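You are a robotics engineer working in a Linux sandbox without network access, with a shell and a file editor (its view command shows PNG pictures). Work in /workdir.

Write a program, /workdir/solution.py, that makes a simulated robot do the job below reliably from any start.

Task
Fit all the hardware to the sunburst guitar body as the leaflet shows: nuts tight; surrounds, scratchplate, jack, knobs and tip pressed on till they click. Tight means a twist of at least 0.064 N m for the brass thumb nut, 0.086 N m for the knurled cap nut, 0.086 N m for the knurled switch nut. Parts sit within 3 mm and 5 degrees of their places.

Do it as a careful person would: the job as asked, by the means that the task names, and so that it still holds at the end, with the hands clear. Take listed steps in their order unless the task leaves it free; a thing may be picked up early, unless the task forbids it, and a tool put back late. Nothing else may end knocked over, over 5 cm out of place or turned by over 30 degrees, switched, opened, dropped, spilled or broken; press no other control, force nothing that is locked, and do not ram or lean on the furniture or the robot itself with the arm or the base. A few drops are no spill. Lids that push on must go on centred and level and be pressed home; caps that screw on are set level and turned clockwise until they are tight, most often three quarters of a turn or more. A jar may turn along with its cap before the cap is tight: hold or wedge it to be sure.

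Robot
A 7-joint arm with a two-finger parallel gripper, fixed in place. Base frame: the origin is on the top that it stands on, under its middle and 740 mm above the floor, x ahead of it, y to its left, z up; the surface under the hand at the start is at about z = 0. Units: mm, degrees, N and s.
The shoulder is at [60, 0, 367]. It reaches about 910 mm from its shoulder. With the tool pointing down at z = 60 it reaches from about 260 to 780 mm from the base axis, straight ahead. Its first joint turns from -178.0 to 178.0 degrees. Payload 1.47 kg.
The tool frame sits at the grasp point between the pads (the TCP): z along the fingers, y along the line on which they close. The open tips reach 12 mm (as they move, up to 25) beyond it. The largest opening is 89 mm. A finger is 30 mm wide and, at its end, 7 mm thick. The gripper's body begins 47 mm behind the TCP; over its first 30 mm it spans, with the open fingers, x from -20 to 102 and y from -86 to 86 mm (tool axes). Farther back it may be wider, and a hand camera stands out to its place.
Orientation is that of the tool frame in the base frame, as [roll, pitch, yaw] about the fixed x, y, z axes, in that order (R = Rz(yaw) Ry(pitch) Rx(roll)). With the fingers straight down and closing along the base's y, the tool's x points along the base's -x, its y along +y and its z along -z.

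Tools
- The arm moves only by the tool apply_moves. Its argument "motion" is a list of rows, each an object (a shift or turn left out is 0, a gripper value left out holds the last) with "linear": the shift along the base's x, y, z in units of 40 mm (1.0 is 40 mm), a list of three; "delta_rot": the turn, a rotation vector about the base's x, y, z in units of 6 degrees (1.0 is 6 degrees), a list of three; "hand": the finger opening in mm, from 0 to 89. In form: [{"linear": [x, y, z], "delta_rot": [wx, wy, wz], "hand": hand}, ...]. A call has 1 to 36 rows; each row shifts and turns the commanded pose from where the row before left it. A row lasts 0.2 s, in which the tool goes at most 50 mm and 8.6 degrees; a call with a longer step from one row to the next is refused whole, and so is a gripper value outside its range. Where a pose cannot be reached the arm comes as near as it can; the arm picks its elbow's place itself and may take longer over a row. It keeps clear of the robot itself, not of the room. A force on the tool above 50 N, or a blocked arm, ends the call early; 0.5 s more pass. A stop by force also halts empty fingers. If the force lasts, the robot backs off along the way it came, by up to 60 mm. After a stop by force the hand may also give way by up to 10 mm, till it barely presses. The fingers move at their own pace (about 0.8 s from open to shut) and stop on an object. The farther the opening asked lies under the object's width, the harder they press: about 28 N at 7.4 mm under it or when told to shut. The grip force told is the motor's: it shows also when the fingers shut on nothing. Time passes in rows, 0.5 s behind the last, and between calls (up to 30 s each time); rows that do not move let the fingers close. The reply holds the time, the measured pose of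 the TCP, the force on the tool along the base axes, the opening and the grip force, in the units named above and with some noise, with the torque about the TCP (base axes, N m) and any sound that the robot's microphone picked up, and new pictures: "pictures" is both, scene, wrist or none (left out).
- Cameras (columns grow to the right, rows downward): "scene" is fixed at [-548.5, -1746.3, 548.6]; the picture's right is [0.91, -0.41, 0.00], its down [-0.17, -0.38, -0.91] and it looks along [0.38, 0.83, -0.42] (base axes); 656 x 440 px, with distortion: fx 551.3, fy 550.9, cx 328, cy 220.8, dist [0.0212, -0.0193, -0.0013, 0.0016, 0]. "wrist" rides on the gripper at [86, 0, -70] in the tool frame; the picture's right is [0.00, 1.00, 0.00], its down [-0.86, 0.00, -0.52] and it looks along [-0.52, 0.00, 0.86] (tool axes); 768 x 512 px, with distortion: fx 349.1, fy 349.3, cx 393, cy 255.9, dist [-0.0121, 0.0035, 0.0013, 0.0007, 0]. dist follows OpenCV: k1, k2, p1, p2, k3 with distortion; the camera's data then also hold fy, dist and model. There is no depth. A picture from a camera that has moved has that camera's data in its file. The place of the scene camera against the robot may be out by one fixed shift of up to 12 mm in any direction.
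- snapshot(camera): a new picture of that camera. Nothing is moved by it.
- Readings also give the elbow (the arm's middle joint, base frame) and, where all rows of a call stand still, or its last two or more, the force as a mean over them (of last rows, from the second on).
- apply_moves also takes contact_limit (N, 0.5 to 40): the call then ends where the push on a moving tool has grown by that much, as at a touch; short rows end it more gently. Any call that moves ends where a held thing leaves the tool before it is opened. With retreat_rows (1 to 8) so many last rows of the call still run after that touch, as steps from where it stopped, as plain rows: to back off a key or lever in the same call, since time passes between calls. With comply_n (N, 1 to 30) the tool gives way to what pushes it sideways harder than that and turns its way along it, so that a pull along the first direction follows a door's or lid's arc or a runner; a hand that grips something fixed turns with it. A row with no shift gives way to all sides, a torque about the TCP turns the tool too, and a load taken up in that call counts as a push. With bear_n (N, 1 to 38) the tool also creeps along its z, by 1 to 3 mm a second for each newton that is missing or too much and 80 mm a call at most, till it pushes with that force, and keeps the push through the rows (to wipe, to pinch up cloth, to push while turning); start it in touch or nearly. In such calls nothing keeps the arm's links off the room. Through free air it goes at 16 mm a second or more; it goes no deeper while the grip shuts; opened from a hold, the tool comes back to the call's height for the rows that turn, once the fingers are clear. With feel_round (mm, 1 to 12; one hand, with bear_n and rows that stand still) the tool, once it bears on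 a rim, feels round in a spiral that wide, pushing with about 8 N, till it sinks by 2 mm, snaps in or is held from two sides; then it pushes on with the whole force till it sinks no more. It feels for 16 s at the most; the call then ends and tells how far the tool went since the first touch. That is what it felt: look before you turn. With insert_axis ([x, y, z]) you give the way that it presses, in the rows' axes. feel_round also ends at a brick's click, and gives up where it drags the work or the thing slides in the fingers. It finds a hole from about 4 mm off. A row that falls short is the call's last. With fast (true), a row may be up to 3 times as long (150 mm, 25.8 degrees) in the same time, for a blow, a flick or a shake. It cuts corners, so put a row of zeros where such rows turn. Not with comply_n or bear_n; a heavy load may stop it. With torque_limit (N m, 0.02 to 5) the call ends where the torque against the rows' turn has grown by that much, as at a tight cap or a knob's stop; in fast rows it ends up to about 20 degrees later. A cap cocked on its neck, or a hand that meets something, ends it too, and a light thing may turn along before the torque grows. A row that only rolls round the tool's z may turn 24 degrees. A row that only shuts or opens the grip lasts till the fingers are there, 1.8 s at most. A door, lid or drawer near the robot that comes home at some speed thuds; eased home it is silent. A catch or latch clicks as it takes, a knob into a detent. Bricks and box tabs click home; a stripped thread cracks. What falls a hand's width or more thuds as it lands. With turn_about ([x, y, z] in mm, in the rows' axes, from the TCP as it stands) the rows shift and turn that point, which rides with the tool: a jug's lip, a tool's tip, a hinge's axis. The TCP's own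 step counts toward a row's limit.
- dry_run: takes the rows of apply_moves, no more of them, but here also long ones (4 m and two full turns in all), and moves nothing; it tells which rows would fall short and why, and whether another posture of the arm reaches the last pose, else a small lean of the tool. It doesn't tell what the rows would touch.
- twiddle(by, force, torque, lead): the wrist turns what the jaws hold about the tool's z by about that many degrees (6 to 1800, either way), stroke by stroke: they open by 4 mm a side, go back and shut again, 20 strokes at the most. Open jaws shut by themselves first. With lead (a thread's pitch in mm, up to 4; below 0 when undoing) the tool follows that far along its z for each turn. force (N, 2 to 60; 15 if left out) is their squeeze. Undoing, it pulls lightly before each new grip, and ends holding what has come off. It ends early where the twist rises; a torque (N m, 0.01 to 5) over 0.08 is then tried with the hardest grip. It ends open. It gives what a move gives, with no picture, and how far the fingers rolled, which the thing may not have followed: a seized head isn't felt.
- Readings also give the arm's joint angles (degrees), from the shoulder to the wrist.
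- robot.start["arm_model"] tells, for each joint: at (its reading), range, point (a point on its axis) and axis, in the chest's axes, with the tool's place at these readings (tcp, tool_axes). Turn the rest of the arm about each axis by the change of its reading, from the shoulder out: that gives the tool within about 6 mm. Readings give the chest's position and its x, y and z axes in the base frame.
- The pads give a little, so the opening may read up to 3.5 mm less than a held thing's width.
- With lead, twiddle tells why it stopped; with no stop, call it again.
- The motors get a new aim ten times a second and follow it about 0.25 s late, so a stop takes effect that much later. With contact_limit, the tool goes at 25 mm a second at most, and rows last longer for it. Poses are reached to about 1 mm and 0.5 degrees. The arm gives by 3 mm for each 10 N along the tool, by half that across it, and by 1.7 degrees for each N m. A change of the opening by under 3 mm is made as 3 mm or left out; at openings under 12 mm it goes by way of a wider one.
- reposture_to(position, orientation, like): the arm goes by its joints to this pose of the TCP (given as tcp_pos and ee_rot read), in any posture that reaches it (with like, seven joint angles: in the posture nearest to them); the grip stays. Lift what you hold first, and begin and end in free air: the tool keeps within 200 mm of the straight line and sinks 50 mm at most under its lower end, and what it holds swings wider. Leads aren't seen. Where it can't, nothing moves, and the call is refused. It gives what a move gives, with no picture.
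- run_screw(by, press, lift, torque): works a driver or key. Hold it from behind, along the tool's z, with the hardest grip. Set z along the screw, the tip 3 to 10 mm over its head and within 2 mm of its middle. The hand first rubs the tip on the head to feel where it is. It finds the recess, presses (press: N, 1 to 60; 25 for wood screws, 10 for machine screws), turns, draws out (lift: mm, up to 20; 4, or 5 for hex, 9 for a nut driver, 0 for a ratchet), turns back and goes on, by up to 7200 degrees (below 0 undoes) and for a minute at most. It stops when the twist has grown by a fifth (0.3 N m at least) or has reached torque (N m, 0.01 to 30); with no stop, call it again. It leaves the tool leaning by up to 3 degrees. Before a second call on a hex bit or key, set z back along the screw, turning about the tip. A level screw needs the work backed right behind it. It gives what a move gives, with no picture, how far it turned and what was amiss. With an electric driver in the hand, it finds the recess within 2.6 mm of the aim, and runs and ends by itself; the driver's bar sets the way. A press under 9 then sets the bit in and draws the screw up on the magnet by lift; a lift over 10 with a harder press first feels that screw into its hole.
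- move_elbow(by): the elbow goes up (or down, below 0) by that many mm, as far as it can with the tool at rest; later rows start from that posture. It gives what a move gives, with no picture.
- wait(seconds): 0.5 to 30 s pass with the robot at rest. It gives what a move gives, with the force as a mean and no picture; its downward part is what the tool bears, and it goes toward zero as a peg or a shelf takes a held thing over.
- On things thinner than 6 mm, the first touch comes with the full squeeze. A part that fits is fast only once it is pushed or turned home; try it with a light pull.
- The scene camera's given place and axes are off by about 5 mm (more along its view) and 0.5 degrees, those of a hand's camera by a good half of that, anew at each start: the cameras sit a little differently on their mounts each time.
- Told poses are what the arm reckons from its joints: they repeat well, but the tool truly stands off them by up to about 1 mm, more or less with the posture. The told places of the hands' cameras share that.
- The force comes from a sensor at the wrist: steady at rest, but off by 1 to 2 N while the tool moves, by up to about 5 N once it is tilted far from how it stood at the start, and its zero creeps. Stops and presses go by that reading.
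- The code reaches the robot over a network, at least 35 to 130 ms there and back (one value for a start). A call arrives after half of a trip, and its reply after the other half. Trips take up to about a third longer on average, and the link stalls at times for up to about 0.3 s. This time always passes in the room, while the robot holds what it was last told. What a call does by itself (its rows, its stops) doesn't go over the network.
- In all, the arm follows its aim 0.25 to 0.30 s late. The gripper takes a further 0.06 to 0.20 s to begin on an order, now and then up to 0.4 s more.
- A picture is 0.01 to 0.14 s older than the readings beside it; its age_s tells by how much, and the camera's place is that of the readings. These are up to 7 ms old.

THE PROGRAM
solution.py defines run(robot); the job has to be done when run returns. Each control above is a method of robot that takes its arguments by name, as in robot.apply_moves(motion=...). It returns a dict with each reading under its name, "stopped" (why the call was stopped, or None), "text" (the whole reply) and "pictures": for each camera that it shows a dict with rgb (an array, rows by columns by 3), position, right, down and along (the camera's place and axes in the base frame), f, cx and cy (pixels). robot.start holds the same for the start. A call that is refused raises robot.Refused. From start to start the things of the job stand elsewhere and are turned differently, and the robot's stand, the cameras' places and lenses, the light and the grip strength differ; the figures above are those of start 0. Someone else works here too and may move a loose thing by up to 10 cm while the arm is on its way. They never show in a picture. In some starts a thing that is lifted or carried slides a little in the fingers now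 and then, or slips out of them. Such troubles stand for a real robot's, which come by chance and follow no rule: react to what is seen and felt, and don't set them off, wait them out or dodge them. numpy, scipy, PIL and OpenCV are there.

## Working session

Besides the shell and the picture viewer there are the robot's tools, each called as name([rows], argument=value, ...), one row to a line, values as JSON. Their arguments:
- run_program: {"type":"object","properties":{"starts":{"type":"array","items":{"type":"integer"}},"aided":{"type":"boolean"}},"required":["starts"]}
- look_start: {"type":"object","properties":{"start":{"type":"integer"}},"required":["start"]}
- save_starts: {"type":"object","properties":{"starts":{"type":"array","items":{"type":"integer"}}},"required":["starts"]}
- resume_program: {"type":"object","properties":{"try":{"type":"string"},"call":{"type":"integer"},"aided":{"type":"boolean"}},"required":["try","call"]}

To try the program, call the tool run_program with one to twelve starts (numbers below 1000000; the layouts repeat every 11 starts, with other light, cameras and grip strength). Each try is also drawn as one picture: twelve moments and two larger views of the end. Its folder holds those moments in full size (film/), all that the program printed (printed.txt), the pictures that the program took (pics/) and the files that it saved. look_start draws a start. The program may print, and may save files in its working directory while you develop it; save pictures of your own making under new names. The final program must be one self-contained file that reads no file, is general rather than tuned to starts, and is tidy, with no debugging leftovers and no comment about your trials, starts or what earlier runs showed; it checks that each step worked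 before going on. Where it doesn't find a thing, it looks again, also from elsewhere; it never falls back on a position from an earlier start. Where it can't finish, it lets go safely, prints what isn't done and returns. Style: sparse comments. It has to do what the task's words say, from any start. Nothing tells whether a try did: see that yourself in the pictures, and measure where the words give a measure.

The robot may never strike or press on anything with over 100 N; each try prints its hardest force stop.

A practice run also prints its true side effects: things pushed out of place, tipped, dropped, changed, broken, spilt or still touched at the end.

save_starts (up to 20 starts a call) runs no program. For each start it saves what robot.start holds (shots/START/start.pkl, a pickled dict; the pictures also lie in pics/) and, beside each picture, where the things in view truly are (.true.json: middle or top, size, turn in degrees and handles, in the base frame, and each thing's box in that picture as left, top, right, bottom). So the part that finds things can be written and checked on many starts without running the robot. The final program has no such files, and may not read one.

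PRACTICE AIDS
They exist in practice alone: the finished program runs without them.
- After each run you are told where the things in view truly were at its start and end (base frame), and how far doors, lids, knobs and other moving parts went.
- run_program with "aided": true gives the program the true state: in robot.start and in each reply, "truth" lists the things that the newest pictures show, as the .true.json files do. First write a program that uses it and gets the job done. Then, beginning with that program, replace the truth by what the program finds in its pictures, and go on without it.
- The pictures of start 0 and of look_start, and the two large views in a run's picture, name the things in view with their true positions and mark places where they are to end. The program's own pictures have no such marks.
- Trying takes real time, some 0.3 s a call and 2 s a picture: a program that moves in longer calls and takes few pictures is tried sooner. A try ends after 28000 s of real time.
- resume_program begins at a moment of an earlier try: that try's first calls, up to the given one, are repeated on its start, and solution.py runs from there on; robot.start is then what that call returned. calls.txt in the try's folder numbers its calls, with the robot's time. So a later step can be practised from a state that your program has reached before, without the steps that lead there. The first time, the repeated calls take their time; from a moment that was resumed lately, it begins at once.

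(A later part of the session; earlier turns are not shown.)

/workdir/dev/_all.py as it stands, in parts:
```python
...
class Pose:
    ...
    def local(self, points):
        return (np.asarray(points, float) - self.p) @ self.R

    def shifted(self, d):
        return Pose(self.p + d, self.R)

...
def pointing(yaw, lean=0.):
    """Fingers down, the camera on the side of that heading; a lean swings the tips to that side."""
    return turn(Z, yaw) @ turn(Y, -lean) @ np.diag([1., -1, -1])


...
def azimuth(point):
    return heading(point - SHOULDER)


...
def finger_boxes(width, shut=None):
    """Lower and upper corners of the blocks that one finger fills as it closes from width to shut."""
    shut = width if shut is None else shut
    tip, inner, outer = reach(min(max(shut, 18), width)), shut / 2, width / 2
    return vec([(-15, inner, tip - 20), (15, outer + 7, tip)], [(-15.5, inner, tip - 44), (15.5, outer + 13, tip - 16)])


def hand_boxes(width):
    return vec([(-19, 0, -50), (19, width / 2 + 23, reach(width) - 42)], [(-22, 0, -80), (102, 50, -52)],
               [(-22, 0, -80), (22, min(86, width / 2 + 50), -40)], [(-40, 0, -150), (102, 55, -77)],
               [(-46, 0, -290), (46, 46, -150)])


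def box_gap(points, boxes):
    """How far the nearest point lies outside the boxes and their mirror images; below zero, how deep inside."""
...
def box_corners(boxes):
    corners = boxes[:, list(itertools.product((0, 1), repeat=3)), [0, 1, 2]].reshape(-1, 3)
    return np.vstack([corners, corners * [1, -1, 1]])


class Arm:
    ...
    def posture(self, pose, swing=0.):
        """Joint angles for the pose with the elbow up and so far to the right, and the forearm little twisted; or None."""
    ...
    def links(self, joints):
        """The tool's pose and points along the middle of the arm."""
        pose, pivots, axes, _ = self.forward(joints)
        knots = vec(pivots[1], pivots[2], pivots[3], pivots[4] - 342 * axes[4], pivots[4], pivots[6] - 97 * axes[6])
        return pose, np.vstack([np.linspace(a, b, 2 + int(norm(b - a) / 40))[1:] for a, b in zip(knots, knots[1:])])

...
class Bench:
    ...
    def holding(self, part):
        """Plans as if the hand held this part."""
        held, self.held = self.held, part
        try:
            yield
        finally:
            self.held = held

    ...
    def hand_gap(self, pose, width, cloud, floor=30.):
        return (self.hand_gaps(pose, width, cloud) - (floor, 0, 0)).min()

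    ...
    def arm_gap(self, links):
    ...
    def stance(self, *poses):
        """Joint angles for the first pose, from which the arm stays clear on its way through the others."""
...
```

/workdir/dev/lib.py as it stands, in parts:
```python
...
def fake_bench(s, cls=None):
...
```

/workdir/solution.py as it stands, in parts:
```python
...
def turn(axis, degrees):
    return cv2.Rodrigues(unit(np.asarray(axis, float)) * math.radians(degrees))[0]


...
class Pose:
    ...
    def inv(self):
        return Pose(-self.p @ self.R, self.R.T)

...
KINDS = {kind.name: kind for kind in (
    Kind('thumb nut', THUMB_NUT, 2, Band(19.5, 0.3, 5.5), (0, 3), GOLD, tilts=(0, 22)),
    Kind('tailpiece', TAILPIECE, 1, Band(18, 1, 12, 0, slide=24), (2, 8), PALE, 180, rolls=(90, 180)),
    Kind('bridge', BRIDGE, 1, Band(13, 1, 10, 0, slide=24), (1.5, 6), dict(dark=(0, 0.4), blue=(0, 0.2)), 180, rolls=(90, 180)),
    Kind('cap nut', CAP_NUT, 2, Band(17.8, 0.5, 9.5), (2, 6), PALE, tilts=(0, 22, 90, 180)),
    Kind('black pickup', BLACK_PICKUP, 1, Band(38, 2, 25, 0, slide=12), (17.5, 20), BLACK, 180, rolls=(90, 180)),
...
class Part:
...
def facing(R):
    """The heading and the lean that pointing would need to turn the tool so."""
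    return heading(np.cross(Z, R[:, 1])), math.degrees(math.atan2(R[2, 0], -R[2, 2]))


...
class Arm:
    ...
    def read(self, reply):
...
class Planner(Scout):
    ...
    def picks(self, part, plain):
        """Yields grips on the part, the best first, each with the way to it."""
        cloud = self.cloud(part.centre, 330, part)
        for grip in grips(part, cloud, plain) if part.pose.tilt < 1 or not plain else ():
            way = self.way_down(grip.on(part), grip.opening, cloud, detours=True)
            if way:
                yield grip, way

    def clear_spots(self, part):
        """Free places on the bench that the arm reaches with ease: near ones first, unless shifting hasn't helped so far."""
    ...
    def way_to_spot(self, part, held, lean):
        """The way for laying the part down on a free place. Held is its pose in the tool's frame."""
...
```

```bash
cd /workdir; cat src/g_scout.py src/h_grips.py
```

```text
# ---------------------------------------------------------------- looking for things

class Scout(Bench):
    white = seen = lost = None
    fallen = ()

    def find_guitar(self):
        arm, views, body = self.arm, [], None
        arm.rise(430 - arm.pose.p[2])
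        for sides in ((10, 60), (35, -30, 100), (-80, 130)):
            for side in sides:
                if self.travel(viewpoint(SHOULDER * [1, 1, 0] + turn(Z, side) @ X * 440, 560, side, 0)):
                    views.append(arm.look())
            body = find_body(views)
            if body:
                break
        if not body:
            raise GiveUp('the guitar body is not to be seen')
        self.settle(body)
        views = [self.look_at(body([30, 0, 0]), distance, [(roll * k, slant + more) for k in (1, 0.7) for more in (0, -10, 10)])
                 for distance, roll, slant in ((290, -100, 31), (230, -50, 20), (300, 0, 40), (330, 0, 8), (230, 50, 20), (290, 100, 31))]
        arm.mount, body, _ = calibrate([view for view in views if view], body, arm.mount)
        self.settle(body)

    def survey(self, offset=0.):
        """Pictures of the whole bench top, as far as the arm reaches."""
        spots = plane(self.frame, (-370 + offset, 560), (-340 + offset, 300), 0, 150).reshape(-1, 3)
        local = self.frame.local(spots)
        radius = np.linalg.norm((spots - SHOULDER)[:, :2], axis=1)
        spots = spots[((np.abs(local[:, 0]) > 190) | (local[:, 1] < -170)) & (radius > 110) & (radius < 800)]
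        spots = [spot for spot in spots if abs(azimuth(spot)) < 145]
        wishes = [(roll, slant) for slant in (15, 25, 5, 35, -8, 45, -20) for roll in (0, 30, -30, 60, -60)]
        spots = sorted(spots, key=azimuth, reverse=azimuth(self.arm.pose.p) > azimuth(self.frame.p))
        views = [self.look_at(spot, 270, wishes) for spot in spots]
        return [view for view in views if view]

    def missing(self):
        present = [thing.kind.upright for thing in self.loose + self.fitted]
        return [kind for kind in KINDS.values() for _ in range(kind.count - present.count(kind))]

    def search(self, views, wanted, point=None, half=0.):
        """Scans the pictures for parts on the bench and on the guitar: all over, or round a point."""
        u, v, _ = (0, 0, 0) if point is None else self.frame.local(point)
        window = (vec(-470, 580), vec(-400, 340)) if point is None else (u + vec(-half, half), v + vec(-half, half))
        tallest = 40 if any(kind.toppled for kind in self.fallen) else 30
        relief = Relief(views, self.frame, *window, tallest)
        for outline in (self.body(level(BODY, 0)), self.frame(level(LEAFLET, 0)), self.frame(level(CARTONS, 0))):
            relief.bar(outline)
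        found = scan(relief, views, self.white, wanted, self.fallen, self.things(), 0)
        if point is not None and within(self.body.local([point]), BODY * (1 + half / 100))[0]:
            relief = Relief(views, self.frame.shifted(Z * (TOP - 17.5)), *window, tallest, supports=17)
            relief.bar(self.body(level(BODY, 0)), outside=True)
            known = [Part(None, self.body @ pose, shape) for shape, pose in self.mounted()]
            found += scan(relief, views, self.white, wanted, self.fallen, self.things() + known, TOP + 25)
        found.sort(key=lambda part: -part.merit)
        kinds = [part.kind.upright for part in found]
        return [part for n, part in enumerate(found) if kinds[:n].count(kinds[n]) < wanted.count(kinds[n])]

    def take_stock(self, offset=0.):
        self.arm.hand(89)
        views = self.survey(offset)
        if self.white is None:
            self.white = np.median(np.vstack([view.rgb[::8, ::8].reshape(-1, 3) for view in views]), 0) + 5
        middle = (self.frame @ TRAY_PLACE).p
        views += self.look_round(middle, 220, (-70, 70), 25)
        pose, score = fit(TRAY, self.frame @ TRAY_PLACE, nearest_views(views, middle, 8), (10, 6, 4, 3, 2), np.eye(6)[[0, 1, 2, 5]])
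        self.tray = Part(None, flat(*pose.p[:2], 0, pose.yaw), TRAY) if score > 0.2 else None
        self.loose = []
        self.loose = self.search(views, self.missing())

    def ground(self, part):
        """Sets the part down on the face that it is seen to rest on."""
        faces = [0, 3, TOP, TOP - 16] + [10, 17] * bool(self.tray)
        faces += [other.foot + other.shape.high[2] for other in self.loose
                  if other.kind.period and norm(other.centre - part.centre) < other.shape.radius]
        if not within(self.frame.local([part.centre]), MAT)[0]:
            faces.remove(3)
        step = min((face - part.foot for face in faces), key=lambda step: abs(step + 0.5))
        part.pose = part.pose.shifted(Z * (step if abs(step + 0.5) < 2.6 else -0.5))

    def inspect(self, part):
        """Looks at a part closely and puts the result in its stead; gives None if it isn't there."""
        self.arm.hand(89)
        views = self.look_round(part.centre, 165, (-60, 0, 60))
        self.loose.remove(part)
        found = self.search(views, [part.kind.upright], part.centre, 24)
        if not found:
            return None
        part = polish(found[0], views, part.kind.upright in self.fallen)
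        if 50 < part.pose.tilt < 130:
            end = heading(part.pose.axis) - azimuth(part.centre)
            views += self.look_round(part.centre, 165, (end, end + 180), 50)
            part = polish(part, views)
        if part.score - off_colour(part, views, self.white) < 0.26:
            return None
        for other in self.loose:
            near = nearest_views(views, other.centre)
            if len(near) > 1 and norm(other.centre - part.centre) < 45 + other.shape.radius:
                better = polish(Part(other.kind, other.pose), near)
                other.pose = better.pose if better.score > 0.3 else other.pose
        self.ground(part)
        part.merit, self.seen = 9., part
        self.loose.append(part)
        return part

    def look_about(self, point, half):
        """Adds the missing parts that lie round that point."""
        self.arm.hand(89)
        self.loose += self.search(self.look_round(point, 130 + half, (-90, -30, 30, 90), 25), self.missing(), point, half)

    def locate(self, kind, hint=None):
        """A part of that kind, freshly seen from close by."""
        for attempt in range(9):
            known = sorted((part for part in self.loose if part.kind.upright is kind), key=lambda part: -part.merit)
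            if known:
                hint = known[0].centre
                part = self.inspect(known[0])
                if part:
                    return part
            if hint is not None and attempt % 3 < 2:
                self.look_about(hint, 130)
                hint = None
            else:
                self.fallen += (kind,) * (attempt > 1)
                self.take_stock(25. * (attempt % 4))
                if kind in self.missing():
                    self.look_about(self.body.p, 200)
        raise GiveUp(f'the {kind.name} is not to be seen')

    def landmarks(self, near, reach):
        """What can be seen on the guitar round that point of its frame."""
        return Group([(shape, pose) for shape, pose in self.mounted() if norm((pose.p - near)[:2]) < reach])

    def sight(self, view, near, others=()):
        """Corrects the guitar's pose by what a close picture shows round that point of its frame."""
        marks = self.landmarks(near, 110)
        others = list(others) + [(shape, self.body @ pose) for shape, pose in marks.members if len(shape.bulk)]
        body, score = fit(marks, self.body, [view], (7, 5, 3, 2, 2), PLANAR, others, (1, 1, 1, 1, 1, 30))
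        self.sighted = score
        if score < 0.15:
            raise Setback('the guitar body is not where it was')
        self.body = body

    def spot_guitar(self):
        """Finds the guitar's pose anew: near where it was or, failing that, from farther off."""
        self.arm.hand(89)
        marks = self.landmarks(np.zeros(3), 250)
        for distance in (260, 450, 260, 520, 300):
            views = self.look_round(self.body([-20, 0, 0]), distance, (-50, 50), 25)
            guesses = [self.body] + (body_guesses(views) if distance > 400 and views else [])
            starts = [guess.nudged(vec(*guess.R @ (du, dv, 0), 0, 0, spin))
                      for guess in guesses for du, dv, spin in itertools.product((0, -8, 8), (0, -8, 8), (0, -4, 4))]
            body, score = max((fit(marks, start, views, (8, 5, 3, 2), PLANAR) for start in starts), key=lambda found: found[1])
            if score > 0.25 or distance > 400:
                self.body = body
                if distance < 400:
                    return
        raise GiveUp('the guitar body is not to be seen')


# ---------------------------------------------------------------- choosing grips

LEANS = (-34, 70)
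STEADY_RADIUS = 280  # nearer to the shoulder the folded arm can't turn a nut smoothly


class Grip:
    """The tool's pose in a part's frame. A skew grip turns the part by that much as it closes.

    Where the part is to be laid down anew, lean tells how to hold the tool then.
    """

    def __init__(self, tool, opening, bite, cost, lean, skew):
        self.tool, self.opening, self.bite, self.cost, self.lean, self.skew = tool, opening, bite, cost, lean, skew

    def on(self, part):
        tool = part.pose @ self.tool
        pivot = Pose(tool([0, 0, reach(self.opening)]))
        return pivot @ Pose(R=turn(Z, self.skew)) @ pivot.inv() @ tool


class Way:
    """Poses that lead from free air to a goal, the joint angles for the first, and the opening that there is room for."""

    def __init__(self, poses, joints, opening):
        self.poses, self.joints, self.opening, self.top, self.goal = poses, joints, opening, poses[0], poses[-1]


def finger_room(tool, boxes, cloud):
    """The fingers' gap to anything, and their gap to what stands beside them."""
    points = tool.local(cloud)
    points = points[(np.abs(points - [0, 0, 5]) < [30, boxes[:, 1, 1].max() + 12, 40]).all(1)]
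    return min(box_gap(points, boxes), tool(box_corners(boxes))[:, 2].min()), box_gap(points - 5 * tool.R[2], boxes)


def layings(part, side, pitch, lean):
    """Leans of the tool for laying down a part that is gripped at this turn of the tool, with their costs; upright is best."""
    aims, most = [(pitch, min(part.kind.topple / 2, 20), 0)], LEANS[1]
    if part.kind.righting == BY_THE_ENDS:
        aims = [(pitch + (90 if side else -90), 12, 0)]
    elif part.kind.righting == END_OVER_END:
        aims, most = [(pitch + 111, 6, 0)], 80
    elif part.pose.tilt > 135:
        aims += [(wrap(pitch + quarter), 12, 12) for quarter in (90, -90)]
    options = [(np.clip(aim + off * slack, LEANS[0], most), aim, slack, cost) for aim, slack, cost in aims for off in (0, 0.6, -0.6)]
    return [(laid, cost + 5 * abs(aim - laid) / slack + abs(laid) / 30) for laid, aim, slack, cost in options
            if abs(aim - laid) <= slack] + [(lean, 25)]


def holds(part, side, pitch, lean, plain):
    """Places of the pads on the part at this turn of the tool, the firmest first: (cost, tool, bite, lean for laying)."""
    kind, band, found = part.kind, part.kind.band, []
    middle, tip, R = band.line.mean(0), reach(band.width), pointing(side, pitch)
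    depths = middle[2] - np.arange(kind.tips[0], kind.tips[1] + 0.1, 0.75) if plain else np.arange(-5.25, 11, 1.25)
    corners = box_corners(finger_boxes(band.width))
    lays = [(0, 0)] if plain else layings(part, side, pitch, lean)
    ups = vec(*[pointing(0, laid)[2] for laid, _ in lays])
    for offset, depth in itertools.product(kind.pinch[1:] if plain else (0, -4, 4, -8, 8, -12, 12), depths):
        tool = Pose(middle + R @ (-offset, 0, depth - tip), R)
        line = tool.local(band.line)
        bites = (tip - line[:, 2])[(np.abs(line[:, 0]) < 13.5) & (line[:, 2] < tip - 0.2)]
        length = len(bites) * norm(band.line[1] - band.line[0])
        if length > 1 and bites.max() > min(2.5, 0.55 * norm(band.line[-1] - band.line[0])):
            falls = np.zeros(1) if plain else (tool.local(part.shape.points) @ ups.T).min(0) - (corners @ ups.T).min(0)
            costs = [(cost + 0.6 * max(fall + 1, 0), laid) for (laid, cost), fall in zip(lays, falls) if fall < (2 if kind.topple < 40 else 7)]
            if costs:
                cost, laid = min(costs)
                found.append((cost - 0.7 * min(length, 7) - min(bites.max(), 5) + 0.15 * abs(offset), tool, bites.max(), laid))
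    return sorted(found, key=lambda hold: hold[0])


def grips(part, cloud, plain):
    """Yields grips with room for the fingers, the best first. Plain grips are those for fitting it."""
    band, queue, order = part.kind.band, [], itertools.count()
    cloud = cloud[np.linalg.norm(cloud - part.centre, axis=1) < part.shape.radius + 70]
    slides = {band.slide * share * side for share in (0, 0.5, 1) + (1.4, 1.8) * (not plain) for side in (1, -1)}
    skews = (0, 12, -12, 24, -24, 36, -36) if part.kind.period and not plain else (0,)
    pitches = part.kind.pinch[:1] if plain else range(-180, 180, 5 if 50 < part.pose.tilt < 130 else 10)
    for side, pitch in itertools.product(band.sides, pitches):
        R = part.pose.R @ pointing(side, pitch)
        yaw, lean = facing(R)
        if LEANS[0] - 1 < lean < LEANS[1] + 1 and abs(R[2, 1]) < 0.26:
            options = holds(part, side, pitch, lean, plain)
            for slide, skew in itertools.product(slides, skews) if options else ():
                base = abs(wrap(yaw - azimuth(part.centre))) / 70 + abs(lean) / 30 + 12 * abs(R[2, 1]) + 0.08 * abs(slide) + 0.4 * abs(skew)
                heapq.heappush(queue, (base + options[0][0], next(order), base, options, turn(Z, side) @ X * slide, skew))
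    while queue:
        _, _, base, options, *place = heapq.heappop(queue)
        if isinstance(options, Grip):
            yield options
            continue
        (shift, skew), best = place, None
        span = band.width / math.cos(math.radians(skew)) + 30 * math.tan(math.radians(abs(skew)))
        for cost, tool, bite, laid in options:
            if best and base + cost > best.cost:
                break
            for margin, extra in ((4.5, 0), (2.5, 3)):
                grip = Grip(tool.shifted(shift), span + 2 * margin, bite, base + cost + extra, laid, skew)
                if grip.opening < 89:
                    gap, beside = finger_room(grip.on(part), finger_boxes(grip.opening, band.width), cloud)
                    grip.cost += 1.5 * max(4 - beside, 0)
                    if gap > 0.55 and beside > 1.2 and (not best or grip.cost < best.cost):
                        best = grip
        if best:
            heapq.heappush(queue, (best.cost, next(order), 0, best))


class Planner(Scout):
    shifts = 0

    def way_down(self, tool, opening, cloud, margin=4., detours=False):
        """The way to the tool's pose: straight down or, with detours, in from one side; None if there is none."""
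        boxes, bulk = hand_boxes(opening), self.bulk()
        high = cloud[cloud[:, 2] > tool.p[2] + 8]

        def free(pose):
            return (min(box_gap(pose.local(cloud), boxes), pose(box_corners(boxes))[:, 2].min()) > margin
                    and self.hand_gap(pose, opening, high, -20) > margin)

        if not free(tool) or self.stance(tool) is None:
            return None
        asides = [turn(Z, azimuth(tool.p) + side) @ X * far for far in (25, 55) for side in (0, 45, -45, 90, -90, 135, -135, 180)]
        for aside in [0 * X] + asides * detours:
            rises = (rise for rise in range(55, 200, 15) if self.hand_gap(tool.shifted(aside + Z * rise), opening, bulk) > 24)
            poses = [tool.shifted(aside + Z * next(rises, 90)), tool]
            if aside.any():
                poses[1:1] = tool.shifted(aside + Z * 28), tool.shifted(Z * 28)
            if self.easel_gap(poses[0], opening) > 22 and all(
                    free(a.shifted((b.p - a.p) * share)) for a, b in zip(poses, poses[1:]) for share in (0, 0.25, 0.5, 0.75)):
                joints = self.stance(*poses)
                if joints is not None:
                    return Way(poses, joints, opening)
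        return None

    def way_to_seat(self, seat, tool, body=None):
        """The way that brings a part to its seat, in the best of its turns. The tool's pose is given in the part's frame."""
        body, kind = body or self.body, seat.kind
        place, opening = body @ seat.place, kind.band.width + (4 if kind.name == 'battery' else 9)
        if seat.thread and norm((place.p - SHOULDER)[:2]) < STEADY_RADIUS:
            return None
        cloud, options = self.cloud(place.p, 330, body=body), []
        boxes = finger_boxes(opening, kind.band.width)
        for spin in range(0, 360, kind.period or 15):
            goal = Pose(place.p + Z * seat.drop, place.R @ turn(Z, spin)) @ tool
            sweep = [Pose(goal.p, turn(Z, a) @ goal.R) for a in np.unique(np.linspace(-1.1, 1.1, 5) * seat.sweep)]
            beside = min(finger_room(pose, boxes, cloud)[1] for pose in sweep)
            if beside > 1.2:
                options.append((abs(wrap(facing(goal.R)[0] - azimuth(place.p))) / 50 + max(5 - beside, 0), goal, sweep))
        with self.holding(Part(kind, tool.inv())):
            for _, goal, sweep in sorted(options, key=lambda option: option[0]):
                way = self.way_down(goal, opening, cloud)
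                if way and all(self.hand_gap(pose, opening, self.fixed, -20) > 5 and self.stance(pose) is not None for pose in sweep):
                    return way
        return None

    def way_to_press(self, point, opening, body=None):
        """The way that sets the fingertips on that point of the guitar; open fingers stand across the guitar."""
        body = body or self.body
        cloud = self.cloud(point, 330, body=body)
        yaws = body.yaw + np.arange(0, 360, 180 if opening else 30)
        for yaw in sorted(yaws, key=lambda yaw: abs(wrap(yaw - azimuth(point)))):
            way = self.way_down(Pose(point + Z * reach(opening), pointing(yaw)), opening, cloud)
            if way:
                return way
        return None

    def picks(self, part, plain):
        """Yields grips on the part, the best first, each with the way to it."""
        cloud = self.cloud(part.centre, 330, part)
        for grip in grips(part, cloud, plain) if part.pose.tilt < 1 or not plain else ():
            way = self.way_down(grip.on(part), grip.opening, cloud, detours=True)
            if way:
                yield grip, way

    def clear_spots(self, part):
        """Free places on the bench that the arm reaches with ease: near ones first, unless shifting hasn't helped so far."""
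        spots = plane(self.frame, (-410, 520), (-370, 240), 0, 20).reshape(-1, 3)
        radius = np.linalg.norm((spots - SHOULDER)[:, :2], axis=1)
        spots = spots[(radius > 280) & (radius < 600) & [abs(azimuth(spot)) < 112 for spot in spots]]
        cloud = np.vstack([self.cloud(SHOULDER, 800, part)] + [self.frame(level(inside(area, 8), 0)) for area in (LEADS, LANE)])
        room = cKDTree(cloud[:, :2]).query(spots[:, :2])[0] - part.shape.radius * (1.7 if part.kind.righting == END_OVER_END else 1)
        cost = (np.abs(np.linalg.norm(spots - part.centre, axis=1) - 100 * max(self.shifts - 1, 0)) + 12 * np.maximum(55 - room, 0)
                + 3 * np.maximum(220 - cKDTree(self.easel[:, :2]).query(spots[:, :2])[0], 0))
        return [spots[n] for n in np.argsort(cost) if room[n] > 28]

    def way_to_spot(self, part, held, lean):
        """The way for laying the part down on a free place. Held is its pose in the tool's frame."""
        width = part.kind.band.width
        with self.holding(Part(part.kind, held)):
            for spot in self.clear_spots(part)[:80:4]:
                cloud = self.cloud(spot, 330, part)
                for roll in (90, -90, 45, -45, 0, 135, -135):
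                    R = pointing(azimuth(spot) + roll, lean)
                    tool = Pose(R=turn(R @ held.R @ Y, 53 * (part.kind.righting == SIDEWAYS)) @ R)
                    laid = Part(part.kind, tool @ held)
                    lowest = min(laid.foot, tool(box_corners(finger_boxes(width)))[:, 2].min())
                    tool = tool.shifted(spot - laid.centre * [1, 1, 0] - Z * lowest)
                    way = self.way_down(tool, *(width + 6, cloud, 0) if part.kind.righting == SIDEWAYS else (width + 18, cloud, 6))
                    if way:
                        return way
        return None

    def riders(self, part):
        """The loose parts that lie on this one."""
        return [other for other in self.loose if other is not part and other.centre[2] > part.centre[2]
                and sum(part.shape.holds(part.pose.local(other.skin - Z * depth)).sum() for depth in (2, 4, 6, 9, 12)) > 8]

    def neighbours(self, part):
        tree = cKDTree(part.skin[:, :2])
        gaps = [(tree.query(other.skin[:, :2])[0].min(), other) for other in self.loose if other is not part]
        return [other for gap, other in sorted(gaps, key=lambda pair: pair[0]) if gap < 25]

    def plan_shift(self, part):
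        """A grip, and the way to it, with which the part can be laid down elsewhere."""
        return next(((grip, way) for grip, way in self.picks(part, False) if self.way_to_spot(part, grip.tool.inv(), grip.lean)), None)
```

```bash
cd /workdir; cat src/i_hand.py src/j_job.py
```

```text
# ---------------------------------------------------------------- taking, carrying and laying down

class Handler(Planner):
    def go(self, way):
        if not self.travel(way.top, way.joints):
            self.dead_ends.append(way.joints)
            self.check_grip()
            raise Setback('the way is barred')
        self.check_grip()

    def check_grip(self):
        if self.held and self.arm.width < self.held.kind.band.width - 5:
            self.lose()
            raise Setback('the part has left the fingers')

    def lose(self):
        self.fallen += (self.held.kind.upright,)
        self.lost, self.held = self.arm.pose(self.held.centre), None

    def descend(self, way, goal, force=4., beyond=0.):
        """Follows the way to a goal near its own, or till it meets something; tells how far above the goal it ends."""
        arm = self.arm
        poses = [Pose(pose.p + goal.p - way.goal.p, goal.R) for pose in way.poses[1:-1]]
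        if arm.pose.p[2] > goal.p[2] + 12:
            poses.append(goal.shifted(Z * 9))
        if not poses or arm.move(*poses, stride=5, contact_limit=force + 2):
            arm.touch(goal.shifted(-Z * beyond), force)
        return arm.pose.p[2] - goal.p[2]

    def leave(self, way):
        """Goes back along the way, from wherever on it the tool is. What doesn't come along is let go."""
        arm, here = self.arm, self.arm.pose
        offset = (here.p - way.goal.p) * [1, 1, 0] * (norm((here.p - way.goal.p)[:2]) < 12)
        poses = [Pose(pose.p + offset, here.R) for pose in way.poses[-2::-1] if pose.p[2] > here.p[2] - 1]
        if not poses or arm.move(*poses, stride=5, contact_limit=8):
            return self.check_grip()
        self.check_grip()
        held = self.held
        if held:
            self.lose()
            arm.hand(way.opening)
        arm.lift(way.top.p[2], 25)
        if held:
            raise Setback(f'the {held.kind.name} is stuck')

    def take(self, part, grip, way):
        arm, width = self.arm, part.kind.band.width
        arm.hand(grip.opening)
        self.go(way)
        view, others = arm.look(), [(other.shape, other.pose) for other in self.things(part)]
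        if len(view.outline(part.shape, part.pose, others)[0]) > 25:
            pose, score = fit(part.shape, part.pose, [view], (7, 5, 3, 2), PLANAR, others, (1.,) * 6)
            if score < 0.5 * part.score or norm(pose.p - part.pose.p) > 4:
                raise Setback(f'the {part.kind.name} is no longer there')
            part.pose = pose
        goal = grip.on(part)
        if self.descend(way, goal, beyond=1.5 * (part.kind.tips[0] < 0 and part.pose.tilt < 1)) > max(grip.bite - 2, 2):
            self.leave(way)
            raise Setback(f'the fingers met something above the {part.kind.name}')
        miss = goal.local(arm.pose.p) * [1, 0, 1]
        arm.hand(width - 8)
        if not width - 5 < arm.width < width + 3.5:
            arm.hand(grip.opening)
            self.leave(way)
            raise Setback(f'the fingers missed the {part.kind.name}')
        self.loose.remove(part)
        self.held = Part(part.kind, grip.tool.inv().shifted(-miss))
        self.leave(way)

    def lay(self, lean):
        """Lays the held part on a free place. One that is set on its edge there falls over as the fingers draw back."""
        arm, held = self.arm, self.held
        part = Part(held.kind, arm.pose @ held.pose)
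        way = self.way_to_spot(part, held.pose, lean)
        if not way:
            raise GiveUp(f'there is no room for the {held.kind.name}')
        self.go(way)
        self.descend(way, way.goal, 3, beyond=3)
        self.check_grip()
        part.pose, part.merit, self.held = arm.pose @ held.pose, 9., None
        self.loose.append(part)
        if held.kind.righting == SIDEWAYS:
            arm.touch(arm.pose.shifted(Z * 2.5))
        arm.hand(way.opening)
        if held.kind.righting == SIDEWAYS:
            arm.touch(arm.pose.shifted(unit(part.pose.R @ X * [1, 1, 0]) * 24), 8)
        elif lean > LEANS[1]:
            arm.touch(arm.pose.shifted(-35 * arm.pose.axis), 8, 5)
        arm.lift(way.top.p[2])

    def shift(self, *parts):
        """Lays the first of these parts that can be gripped on a free place, as upright as can be."""
        for part in parts:
            if self.plan_shift(part):
                part = part if part is self.seen else self.inspect(part)
                plan = part and self.plan_shift(part)
                if not plan:
                    raise Setback('a part has moved')
                self.take(part, *plan)
                return self.lay(plan[0].lean)
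        raise Setback(f'the fingers have no room at the {parts[0].kind.name}')

    def fetch(self, seat):
        """Takes a part for the seat in a plain grip, and gives the way to the seat. What hinders is laid aside first."""
        misfits = 0
        for self.shifts in range(7):
            part = self.locate(seat.kind)
            riders, grip = self.riders(part), None
            for grip, way in itertools.islice(() if riders or part.kind.righting else self.picks(part, True), 12):
                onward = self.way_to_seat(seat, grip.tool)
                if onward:
                    self.take(part, grip, way)
                    return onward
            misfits += bool(grip)
            if misfits == 2:
                raise OutOfReach(f'the place of the {seat.kind.name} is out of reach')
            self.shift(*riders or [part] + self.neighbours(part))
        raise Setback(f'the {seat.kind.name} does not lie right')

    def see_held(self, view):
        """Finds how the part sits in the fingers; tells whether that is still about as it was taken."""
        held, tool = self.held, self.arm.pose
        free = np.kron(np.eye(2), tool.R.T)[[0, 1, 2, 4, 5] if held.kind.period else [0, 1, 2]]
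        pose, score = fit(held.shape, tool @ held.pose, [view], (6, 4, 3, 2, 2), free, stiffness=(2, 2, 12, 15, 15, 15))
        held.pose, held.score = tool.inv() @ pose, score
        return score > 0.2


# ---------------------------------------------------------------- fitting a part

class Fitter(Handler):
    tried, clicks = None, 0

    def aim(self, seat, spin):
        """Looks at the seat and the held part; gives the tool's pose with the part on its seat."""
        view = self.arm.look()
        self.check_grip()
        if not self.see_held(view):
            raise Setback(f'the {seat.kind.name} has turned in the fingers')
        self.sight(view, seat.place.p, [(self.held.shape, self.arm.pose @ self.held.pose)])
        return self.body @ seat.place @ spin @ self.held.pose.inv()

    def insert(self, seat, way):
        """Lowers the held part till its seat has taken it; gives the tool's pose with the part right home."""
        arm, blocks = self.arm, self.arm.blocks
        self.go(way)
        spin = ((self.body @ seat.place).inv() @ way.goal @ self.held.pose).yaw
        spin = flat(0, 0, 0, round(spin / (seat.kind.period or 1)) * (seat.kind.period or 1))
        for attempt in range(3):
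            arm.touch(self.aim(seat, spin).shifted(Z * (seat.entry + 16)), 8, 5)
            home = self.aim(seat, spin)
            if arm.touch(home.shifted(Z * (seat.entry + 5)), 6, 4):
                arm.touch(home.shifted(Z * (seat.drop or -1.5)))
            self.check_grip()
            loose = not (seat.thread or seat.spots or attempt == 2)
            if arm.blocks == blocks and seat.entry + 4 > arm.pose.p[2] - home.p[2] > max(seat.drop + 2.5, 0 if loose else seat.entry - 6):
                arm.feel()
                self.check_grip()
            height = arm.pose.p[2] - home.p[2]
            if height < (seat.drop + 3 if loose else max(seat.entry - 4.5, 0.6 * seat.entry)):
                return home
            if seat.thread and arm.blocks == blocks and height < seat.entry + 4 and self.start_thread():
                return home
            self.leave(way)
            if arm.blocks > blocks:
                raise OutOfReach(f'the arm is blocked at the place of the {seat.kind.name}')
        raise Setback(f'the {seat.kind.name} does not go onto its seat')

    def start_thread(self):
        """Turns the held nut a little under a light push; tells whether it then stands a light pull."""
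        self.arm.grind(4, -45)
        return not self.arm.touch(self.arm.pose.shifted(Z * 5), 3)

    def screw(self, seat, home):
        """Turns the nut in strokes about the yaw of the tool's home pose, till two in a row find it tight."""
        arm, (pitch, torque), width, tight = self.arm, seat.thread, seat.kind.band.width, 0
        low, yaw = vec(*home.p[:2], TOP + seat.place.p[2] + seat.kind.tips[0] + reach(width)), facing(home.R)[0]
        for _ in range(round((seat.drop / pitch + 5) * 180 / seat.sweep)):
            tight = (tight + 1) * arm.twist(max(wrap(facing(arm.pose.R)[0] - yaw) + seat.sweep, 20), pitch, torque)
            if tight == 2 or arm.width < width + 2:
                break
            miss = low - arm.pose.p
            arm.move(Pose(arm.pose.p + miss * (np.abs(miss) > (1.5, 1.5, 0.8)), pointing(yaw + seat.sweep)))
        return tight == 2

    def press(self, seat, spot, insist):
        """Presses on the part with the fingertips, harder by stages. The full force waits till it has little way to go."""
        arm, clicks = self.arm, self.arm.clicks
        way = self.way_to_press(self.body(spot), seat.opening)
        if way:
            arm.hand(seat.opening)
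            self.go(way)
            if self.descend(way, way.goal.shifted(Z * seat.drop), beyond=seat.drop + 3) > -2.3:
                for force in (16, 27, 38):
                    if arm.clicks == clicks and (force < 30 or insist or arm.pose.p[2] < way.goal.p[2] + 3):
                        arm.touch(arm.pose.shifted(-Z * (6 + force / 2.5)), force - np.clip(arm.force[2], 0, 10), 0.8)
            self.leave(way)

    def regrip(self, seat, way, home, height):
        """Brings the fingers back round a part that sits that high on its seat."""
        self.arm.hand(way.opening)
        self.go(way)
        self.descend(way, home.shifted(Z * max(height, seat.drop * (not seat.thread))))

    def gap(self, seat, views=None):
        """How far above its place the part is seen to sit; None if it isn't seen there."""
        place, views = self.body @ seat.place, views or [self.arm.look()]
        self.sight(views[0], seat.place.p, [(seat.kind.shape, place)])
        shape, others = Group([(seat.kind.shape, seat.place)]), [(shape, self.body @ pose) for shape, pose in self.mounted()]
        while True:
            found = [fit(shape, self.body.shifted(Z * z), views, (4, 3, 2), np.eye(6)[[2]], others) for z in np.arange(-2, seat.entry + 2, 2.)]
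            pose, score = max(found, key=lambda fitted: fitted[1])
            if views[1:] or (score > 0.25 and pose.p[2] < TOP + 2):
                return pose.p[2] - TOP if score > 0.2 else None
            self.arm.hand(89)
            views += self.look_round(place.p, 165, (-60, 0, 60), 40) or views

    def way_to_bare_seat(self, seat, body):
        """The way to the seat with any plain grip."""
        kind, band = seat.kind, seat.kind.band
        middle = band.line[0] * [1, 1, 0] + Z * (kind.tips[1] + reach(band.width))
        tools = (Pose(middle + turn(Z, side) @ X * slide, pointing(side))
                 for side in band.sides[:2 if kind.period == 360 else 1] for slide in dict.fromkeys((0, band.slide, -band.slide)))
        return next(filter(None, (self.way_to_seat(seat, tool, body) for tool in tools)), None)

    def rediscover(self, seat):
        """After a setback the part may sit on its seat already. Gives its height there and the way to it, or None."""
        tried, self.tried = self.tried, None
        near = [part for part in self.loose if part.kind is seat.kind and norm((part.centre - self.body(seat.place.p))[:2]) < 8]
        if tried is seat and (near or seat.kind in self.missing()):
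            self.arm.hand(89)
            way = self.way_to_bare_seat(seat, self.body)
            height = self.gap(seat, self.look_round(self.body(seat.place.p), 165, (-60, 0, 60), 40))
            if way and height is not None and (height < 2.5 or seat.thread or seat.spots):
                self.loose = [part for part in self.loose if part not in near]
                return height, way
        return None

    def mount(self, seat):
        arm, found = self.arm, self.rediscover(seat)
        if found:
            height, way = found
            home, attempts = way.goal.shifted(-Z * seat.drop), range(1, 5)
        else:
            height, way, attempts = 0., self.fetch(seat), range(4)
            self.tried, self.clicks = seat, arm.clicks
            home = self.insert(seat, way)
        self.held, self.lost, clicks = None, self.body(seat.place.p), self.clicks
        for attempt in attempts:
            if attempt and seat.sweep:
                self.regrip(seat, way, home, height)
            tight = seat.thread and self.screw(seat, home)
            if seat.sweep and seat.spots and arm.clicks == clicks and (attempt or arm.pose.p[2] > home.p[2] + seat.drop + 2):
                arm.hand(0)
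                arm.grind(13, seat.sweep, -seat.sweep, seat.sweep, 0)
            if seat.sweep or not attempt:
                arm.hand(way.opening)
                self.leave(way)
            if seat.spots and (arm.clicks == clicks or height > 2.5):
                self.press(seat, seat.spots[attempt % len(seat.spots)], attempt > 1)
            fast, height = tight or arm.clicks > clicks, self.gap(seat)
            if height is None and not fast:
                break
            if (height is None or height < 2.5) and (fast or not (seat.thread or seat.clicks)):
                self.lost = None
                return self.fitted.append(seat)
            if attempt == 4 and seat.clicks and height < 1.5:
                print(f'The {seat.kind.name} is seen to be home, but no click was heard.')
                self.lost = None
                return self.fitted.append(seat)
            if not (seat.thread or seat.spots):
                break
        raise Setback(f'the {seat.kind.name} is not home and fast')


# ---------------------------------------------------------------- the job

class Job(Fitter):
    def __init__(self, arm):
        super().__init__(arm)
        self.dragged, self.barred = 0., []

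    def reachable(self, seat, body):
        """Whether the part could be fitted with the guitar lying so. What is pressed has to be over the mat."""
        body = body.shifted(3 * unit((SHOULDER - body(seat.place.p)) * [1, 1, 0]))
        for point in map(body, seat.spots[:1]):
            if self.frame.local(point)[0] < MAT[:, 0].min() + 10 or not self.way_to_press(point, seat.opening, body):
                return False
        return bool(self.way_to_bare_seat(seat, body))

    def make_room(self, seat):
        """Slides the guitar along its length where the robot is in its own way at this seat, if possible once for the next few."""
        @functools.cache
        def serves(seat, target):
            return (all(seat is not other or abs(target - there) > 15 for other, there in self.barred)
                    and self.reachable(seat, self.body.shifted(self.body.R @ X * (target - self.dragged))))

        if serves(seat, self.dragged):
            return
        targets = [target for target in sorted(range(-200, 71, 10), key=abs) if abs(target - self.dragged) > 6]
        for count, target in itertools.product((5 if seat.kind.shape is KNOB else 3, 2, 1), targets):
            seats = SEATS[len(self.fitted):][:count]
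            if (all(serves(seat, target - spare * np.sign(target)) for seat in seats for spare in (0, 30 if seat.thread else 10))
                    and self.drag(target - self.dragged)):
                return
        if not self.reachable(seat, self.body):
            raise Setback(f'the place of the {seat.kind.name} is out of reach')

    def drag(self, distance):
        """Slides the guitar by the tailpiece or, till that is on, by a cavity; tells whether there was a way to do so."""
        arm, step = self.arm, self.body.R @ X * distance
        skin = self.body(np.vstack([BODY_SKIN[::3]] + [pose(shape.skin[::3]) for shape, pose in self.mounted()]))
        swept = cKDTree(np.vstack([skin + step * share for share in np.linspace(0, 1, 2 + int(abs(distance) / 12))]))
        if swept.query(np.vstack([self.fixed] + [thing.skin for thing in self.things() if not thing.kind]))[0].min() < 3:
            return False
        bare = all(seat.kind.shape is not TAILPIECE for seat in self.fitted)
        grasp, opening, lean, play = (vec(0, 0, -8), 20, 18, 2.5) if bare else (vec(-90, 0, 5.5), 30, 0, 0)
        handle, moved, ahead = self.body(grasp), self.body.shifted(step), unit(step)
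        for yaw in sorted(self.body.yaw + vec(90, -90), key=lambda yaw: abs(wrap(yaw - azimuth(handle)))):
            R = pointing(yaw, -lean if abs(wrap(yaw - azimuth(handle))) < 90 else lean)
            start = Pose(handle - R @ Z * reach(18), R)
            end = start.shifted(step)
            way = self.way_down(start, opening, self.cloud(start.p, 330))
            back = self.way_down(end, opening, self.cloud(end.p, 330, body=moved))
            if way and back and all(self.hand_gap(start.shifted(step * share / 8), opening, self.fixed, 0) > 4 for share in range(8)):
                way.joints = self.stance(*way.poses, end, back.top)
                if way.joints is not None:
                    break
        else:
            return False
        for _ in range(5):
            blocking = [part for part in self.loose if swept.query(part.skin)[0].min() < 12]
            if blocking:
                self.shift(*blocking)
        arm.hand(opening)
        self.go(way)
        self.sight(arm.look(), grasp)
        before = self.body
        start = start.shifted(before(grasp) - handle)
        if self.descend(way, start) < 3:
            if bare:
                arm.haul(step + ahead * play)
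                arm.move(arm.pose.shifted(-ahead * play))
            else:
                arm.hand(0)
                if 14 < arm.width < 21:
                    arm.haul(step)
                arm.hand(opening)
        self.body = before.shifted(ahead * ((arm.pose.p - start.p) @ ahead))
        arm.lift(max(way.top.p[2], back.top.p[2]))
        self.spot_guitar()
        gone = before.local(self.body.p)[0]
        self.dragged += gone
        if abs(gone - distance) > 10:
            raise Setback('the guitar did not slide')
        return True

    def recover(self):
        """Frees the hand after a setback, and looks for the guitar and for what may have been lost."""
        if self.held:
            self.lay(np.clip(facing(self.held.pose.inv().R)[1], *LEANS))
        self.spot_guitar()
        if self.lost is not None:
            point, self.lost = self.lost * [1, 1, 0], None
            self.look_about(point, 130)

    def persist(self, step):
        """Tries a step till it works."""
        reason, self.dead_ends = None, []
        for _ in range(7):
            try:
                if reason:
                    self.recover()
                return step()
            except (Setback, self.arm.robot.Refused) as setback:
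                reason = setback
        raise GiveUp(reason)

    def fit_next(self):
        seat = SEATS[len(self.fitted)]
        self.make_room(seat)
        try:
            self.mount(seat)
        except OutOfReach:
            self.barred.append((seat, self.dragged))
            raise

    def slide_back(self):
        if abs(self.dragged) > 25 and not self.drag(-self.dragged):
            raise GiveUp('there is no way to slide the guitar back')

    def work(self):
        self.find_guitar()
        self.take_stock()
        while len(self.fitted) < len(SEATS):
            self.persist(self.fit_next)

    def let_go(self):
        """Lays down what is still held: on a free place or, failing that, right below the hand."""
        if self.held:
            with contextlib.suppress(GiveUp):
                self.persist(self.recover)
        if self.held:
            self.arm.touch(self.arm.pose.shifted(-Z * self.arm.pose.p[2]), 3)
            self.arm.hand(self.arm.width + 18)
            self.held = None


def run(robot):
    job = Job(Arm(robot))
    for stage in (job.work, job.let_go, lambda: job.persist(job.slide_back), lambda: job.arm.lift(260)):
        try:
            stage()
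        except (GiveUp, Setback, robot.Refused) as reason:
            print(f'Stopped: {reason}.')
    undone = [seat.kind.name for seat in SEATS[len(job.fitted):]]
    print('Not fitted: ' + ', '.join(undone) + '.' if undone else 'All the hardware is fitted.')
```

```bash
cd /workdir; cat > /tmp/t5.py <<'E'
exec(open('/workdir/dev/lib.py').read())
b=fake_bench(0,Job); base=list(b.loose)
for K in KINDS.values():
  for k in K.toppled:
    for yaw in (20,):
      b.loose=list(base); p=Part(k,Pose(b.frame([330,-260,0]),turn(Z,yaw))); 
      p.pose.p[:]=b.clear_spots(p)[0]; b.loose.append(p); t=time.time()
      n=0
      for g,w in itertools.islice(b.picks(p,False),2):
          t1=time.time(); w2=b.way_to_spot(p,g.tool.inv(),g.lean)
          print(K.name,k.righting,f'lean {facing(w.goal.R)[1]:.0f}>{g.lean:.0f} bite {g.bite:.1f} pick {t1-t:.1f}s spot {time.time()-t1:.1f}s', bool(w2),flush=True); n+=1
          if w2:
              laid=w2.goal@g.tool.inv()
              print(f'    up {laid.R@k.shape.pose.R@Z} foot {Part(k,laid).foot:.1f} tcp {w2.goal.p[2]:.0f} q {w2.joints.round()}',flush=True)
              break
          t=time.time()
      if not n: print(K.name,k.righting,'no picks',time.time()-t,flush=True)
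E
OMP_NUM_THREADS=1 timeout 400 python3 -u /tmp/t5.py
```

```text
tailpiece 3 lean 0>0 bite 6.0 pick 0.1s spot 0.1s True
    up [0.03 0.6  0.8 ] foot 0.0 tcp 27 q [-92.  51.   0.  88.  -0.  94.  90.]
tailpiece 2 lean -30>80 bite 7.0 pick 0.1s spot 1.5s False
tailpiece 2 lean -30>80 bite 7.0 pick 0.0s spot 1.5s False
bridge 3 lean 0>0 bite 6.0 pick 0.1s spot 0.1s True
    up [-0.01  0.6   0.8 ] foot 1.9 tcp 25 q [-89.  47.   0.  95.  -0.  91.  90.]
bridge 2 lean -30>80 bite 7.2 pick 0.1s spot 1.9s False
bridge 2 lean -30>80 bite 7.2 pick 0.0s spot 2.0s False
black pickup 1 lean -30>60 bite 10.3 pick 0.1s spot 0.0s True
    up [0. 0. 1.] foot 0.0 tcp 25 q [-118.   36.   -3.  128.   54.   70. -166.]
black pickup 1 lean -30>60 bite 6.3 pick 0.1s spot 0.0s True
    up [ 1.    0.01 -0.  ] foot 0.0 tcp 30 q [-117.   35.   -3.  128.   54.   71. -165.]
nickel pickup 1 lean -30>60 bite 10.0 pick 0.1s spot 0.0s True
    up [0. 0. 1.] foot 0.0 tcp 25 q [-118.   36.   -3.  127.   54.   70. -166.]
nickel pickup 1 lean -30>60 bite 6.1 pick 0.1s spot 0.0s True
    up [ 1.    0.01 -0.  ] foot 0.0 tcp 30 q [-118.   35.   -3.  128.   54.   71. -165.]
surround 2 lean -30>80 bite 4.8 pick 0.2s spot 1.8s False
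surround 2 lean -30>80 bite 4.8 pick 0.0s spot 1.8s False
battery 1 lean -30>60 bite 6.4 pick 0.1s spot 0.1s True
    up [0. 0. 1.] foot 0.0 tcp 26 q [-130.   35.   12.  132.   46.   64. -163.]
```

```bash
cd /workdir; cat > /tmp/t6.py <<'E'
exec(open('/workdir/dev/lib.py').read())
b=fake_bench(0,Job); base=list(b.loose)
k=KINDS['tailpiece'].toppled[1]
p=Part(k,Pose(b.frame([330,-260,0]),turn(Z,20))); p.pose.p[:]=b.clear_spots(p)[0]; b.loose.append(p)
g,w=next(b.picks(p,False)); held=g.tool.inv(); width=k.band.width
print('held',held.p, held.R.round(2))
with b.holding(Part(k,held)):
  for spot in b.clear_spots(p)[:80:20]:
    cloud=b.cloud(spot,330,p)
    for roll in (90,-90,45,-45,0,135,-135):
        R=pointing(azimuth(spot)+roll,g.lean); tool=Pose(R=R); laid=Part(k,tool@held)
        lowest=min(laid.foot,tool(box_corners(finger_boxes(width)))[:,2].min())
        tool=tool.shifted(spot-laid.centre*[1,1,0]-Z*lowest)
        boxes=hand_boxes(width+18); high=cloud[cloud[:,2]>tool.p[2]+8]
        q=b.arm.posture(tool)
        print(spot.round(),roll,f'z {tool.p[2]:.0f} box {box_gap(tool.local(cloud),boxes):.0f} floor {tool(box_corners(boxes))[:,2].min():.0f} hg {b.hand_gap(tool,width+18,high,-20):.0f}',None if q is None else (q.round(),round(b.arm_gap(b.arm.links(q)[1])),b.arm.links(q)[1][4:,2].min().round()), b.stance(tool) is not None)
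E
OMP_NUM_THREADS=1 timeout 400 python3 -u /tmp/t6.py
```

```text
held [11.25 -0.   28.38] [[ 0.   -0.87 -0.5 ]
 [-1.   -0.    0.  ]
 [-0.    0.5  -0.87]]
[ -36. -390.    0.] 90 z 46 box 95 floor 20 hg 20 (array([-131.,   61.,   -7.,  101.,   60.,   94., -168.]), -11, np.float64(89.0)) False
[ -36. -390.    0.] -90 z 46 box 7 floor 20 hg 20 (array([-76.,  61.,   7., 101., -60.,  94., 168.]), -11, np.float64(89.0)) False
[ -36. -390.    0.] 45 z 46 box 5 floor 20 hg 5 (array([-136.,   81.,   -8.,  119.,  -79.,  -91.,  -18.]), -82, np.float64(18.0)) False
[ -36. -390.    0.] -45 z 46 box 20 floor 20 hg 20 (array([-71.,  81.,   8., 119.,  79., -91.,  18.]), -82, np.float64(18.0)) False
[ -36. -390.    0.] 0 z 46 box -23 floor 20 hg -23 None False
[ -36. -390.    0.] 135 z 46 box 146 floor 20 hg 20 (array([-117.,   86.,  -14.,   48.,   40.,  125., -164.]), -11, np.float64(89.0)) False
[ -36. -390.    0.] -135 z 46 box -3 floor 20 hg -3 (array([-91.,  86.,  14.,  48., -41., 125., 164.]), -11, np.float64(89.0)) False
[ 27. 349.   0.] 90 z 46 box -0 floor 20 hg 20 None False
[ 27. 349.   0.] -90 z 46 box 57 floor 20 hg 20 None False
[ 27. 349.   0.] 45 z 46 box -13 floor 20 hg -13 (array([ 57.,  82.,  -9., 126., -84., -91., -26.]), -78, np.float64(22.0)) False
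[ 27. 349.   0.] -45 z 46 box -23 floor 20 hg -23 (array([134.,  82.,   9., 126.,  84., -91.,  26.]), -79, np.float64(22.0)) False
[ 27. 349.   0.] 0 z 46 box -27 floor 20 hg -27 None False
[ 27. 349.   0.] 135 z 46 box 19 floor 20 hg 15 (array([  79.,   74.,   -6.,   72.,   30.,  113., -169.]), -11, np.float64(89.0)) False
[ 27. 349.   0.] -135 z 46 box 120 floor 20 hg 20 (array([111.,  74.,   6.,  72., -30., 113., 169.]), -11, np.float64(89.0)) False
[ 27. 409.   0.] 90 z 46 box -1 floor 20 hg 20 (array([  68.,   62.,   -7.,   99.,   60.,   95., -167.]), -11, np.float64(89.0)) False
[ 27. 409.   0.] -90 z 46 box 118 floor 20 hg 20 (array([122.,  62.,   7.,  99., -60.,  95., 167.]), -45, np.float64(89.0)) False
[ 27. 409.   0.] 45 z 46 box -9 floor 20 hg -9 (array([ 63.,  81.,  -8., 118., -78., -91., -16.]), -83, np.float64(17.0)) False
[ 27. 409.   0.] -45 z 46 box -23 floor 20 hg -23 (array([126.,  81.,   8., 118.,  78., -91.,  16.]), -83, np.float64(17.0)) False
[ 27. 409.   0.] 0 z 46 box -23 floor 20 hg -23 None False
[ 27. 409.   0.] 135 z 46 box 19 floor 20 hg -42 (array([  83.,   90.,  -20.,   41.,   47.,  129., -163.]), -34, np.float64(89.0)) False
[ 27. 409.   0.] -135 z 46 box 139 floor 20 hg -10 (array([107.,  90.,  20.,  41., -47., 129., 163.]), -11, np.float64(89.0)) False
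```

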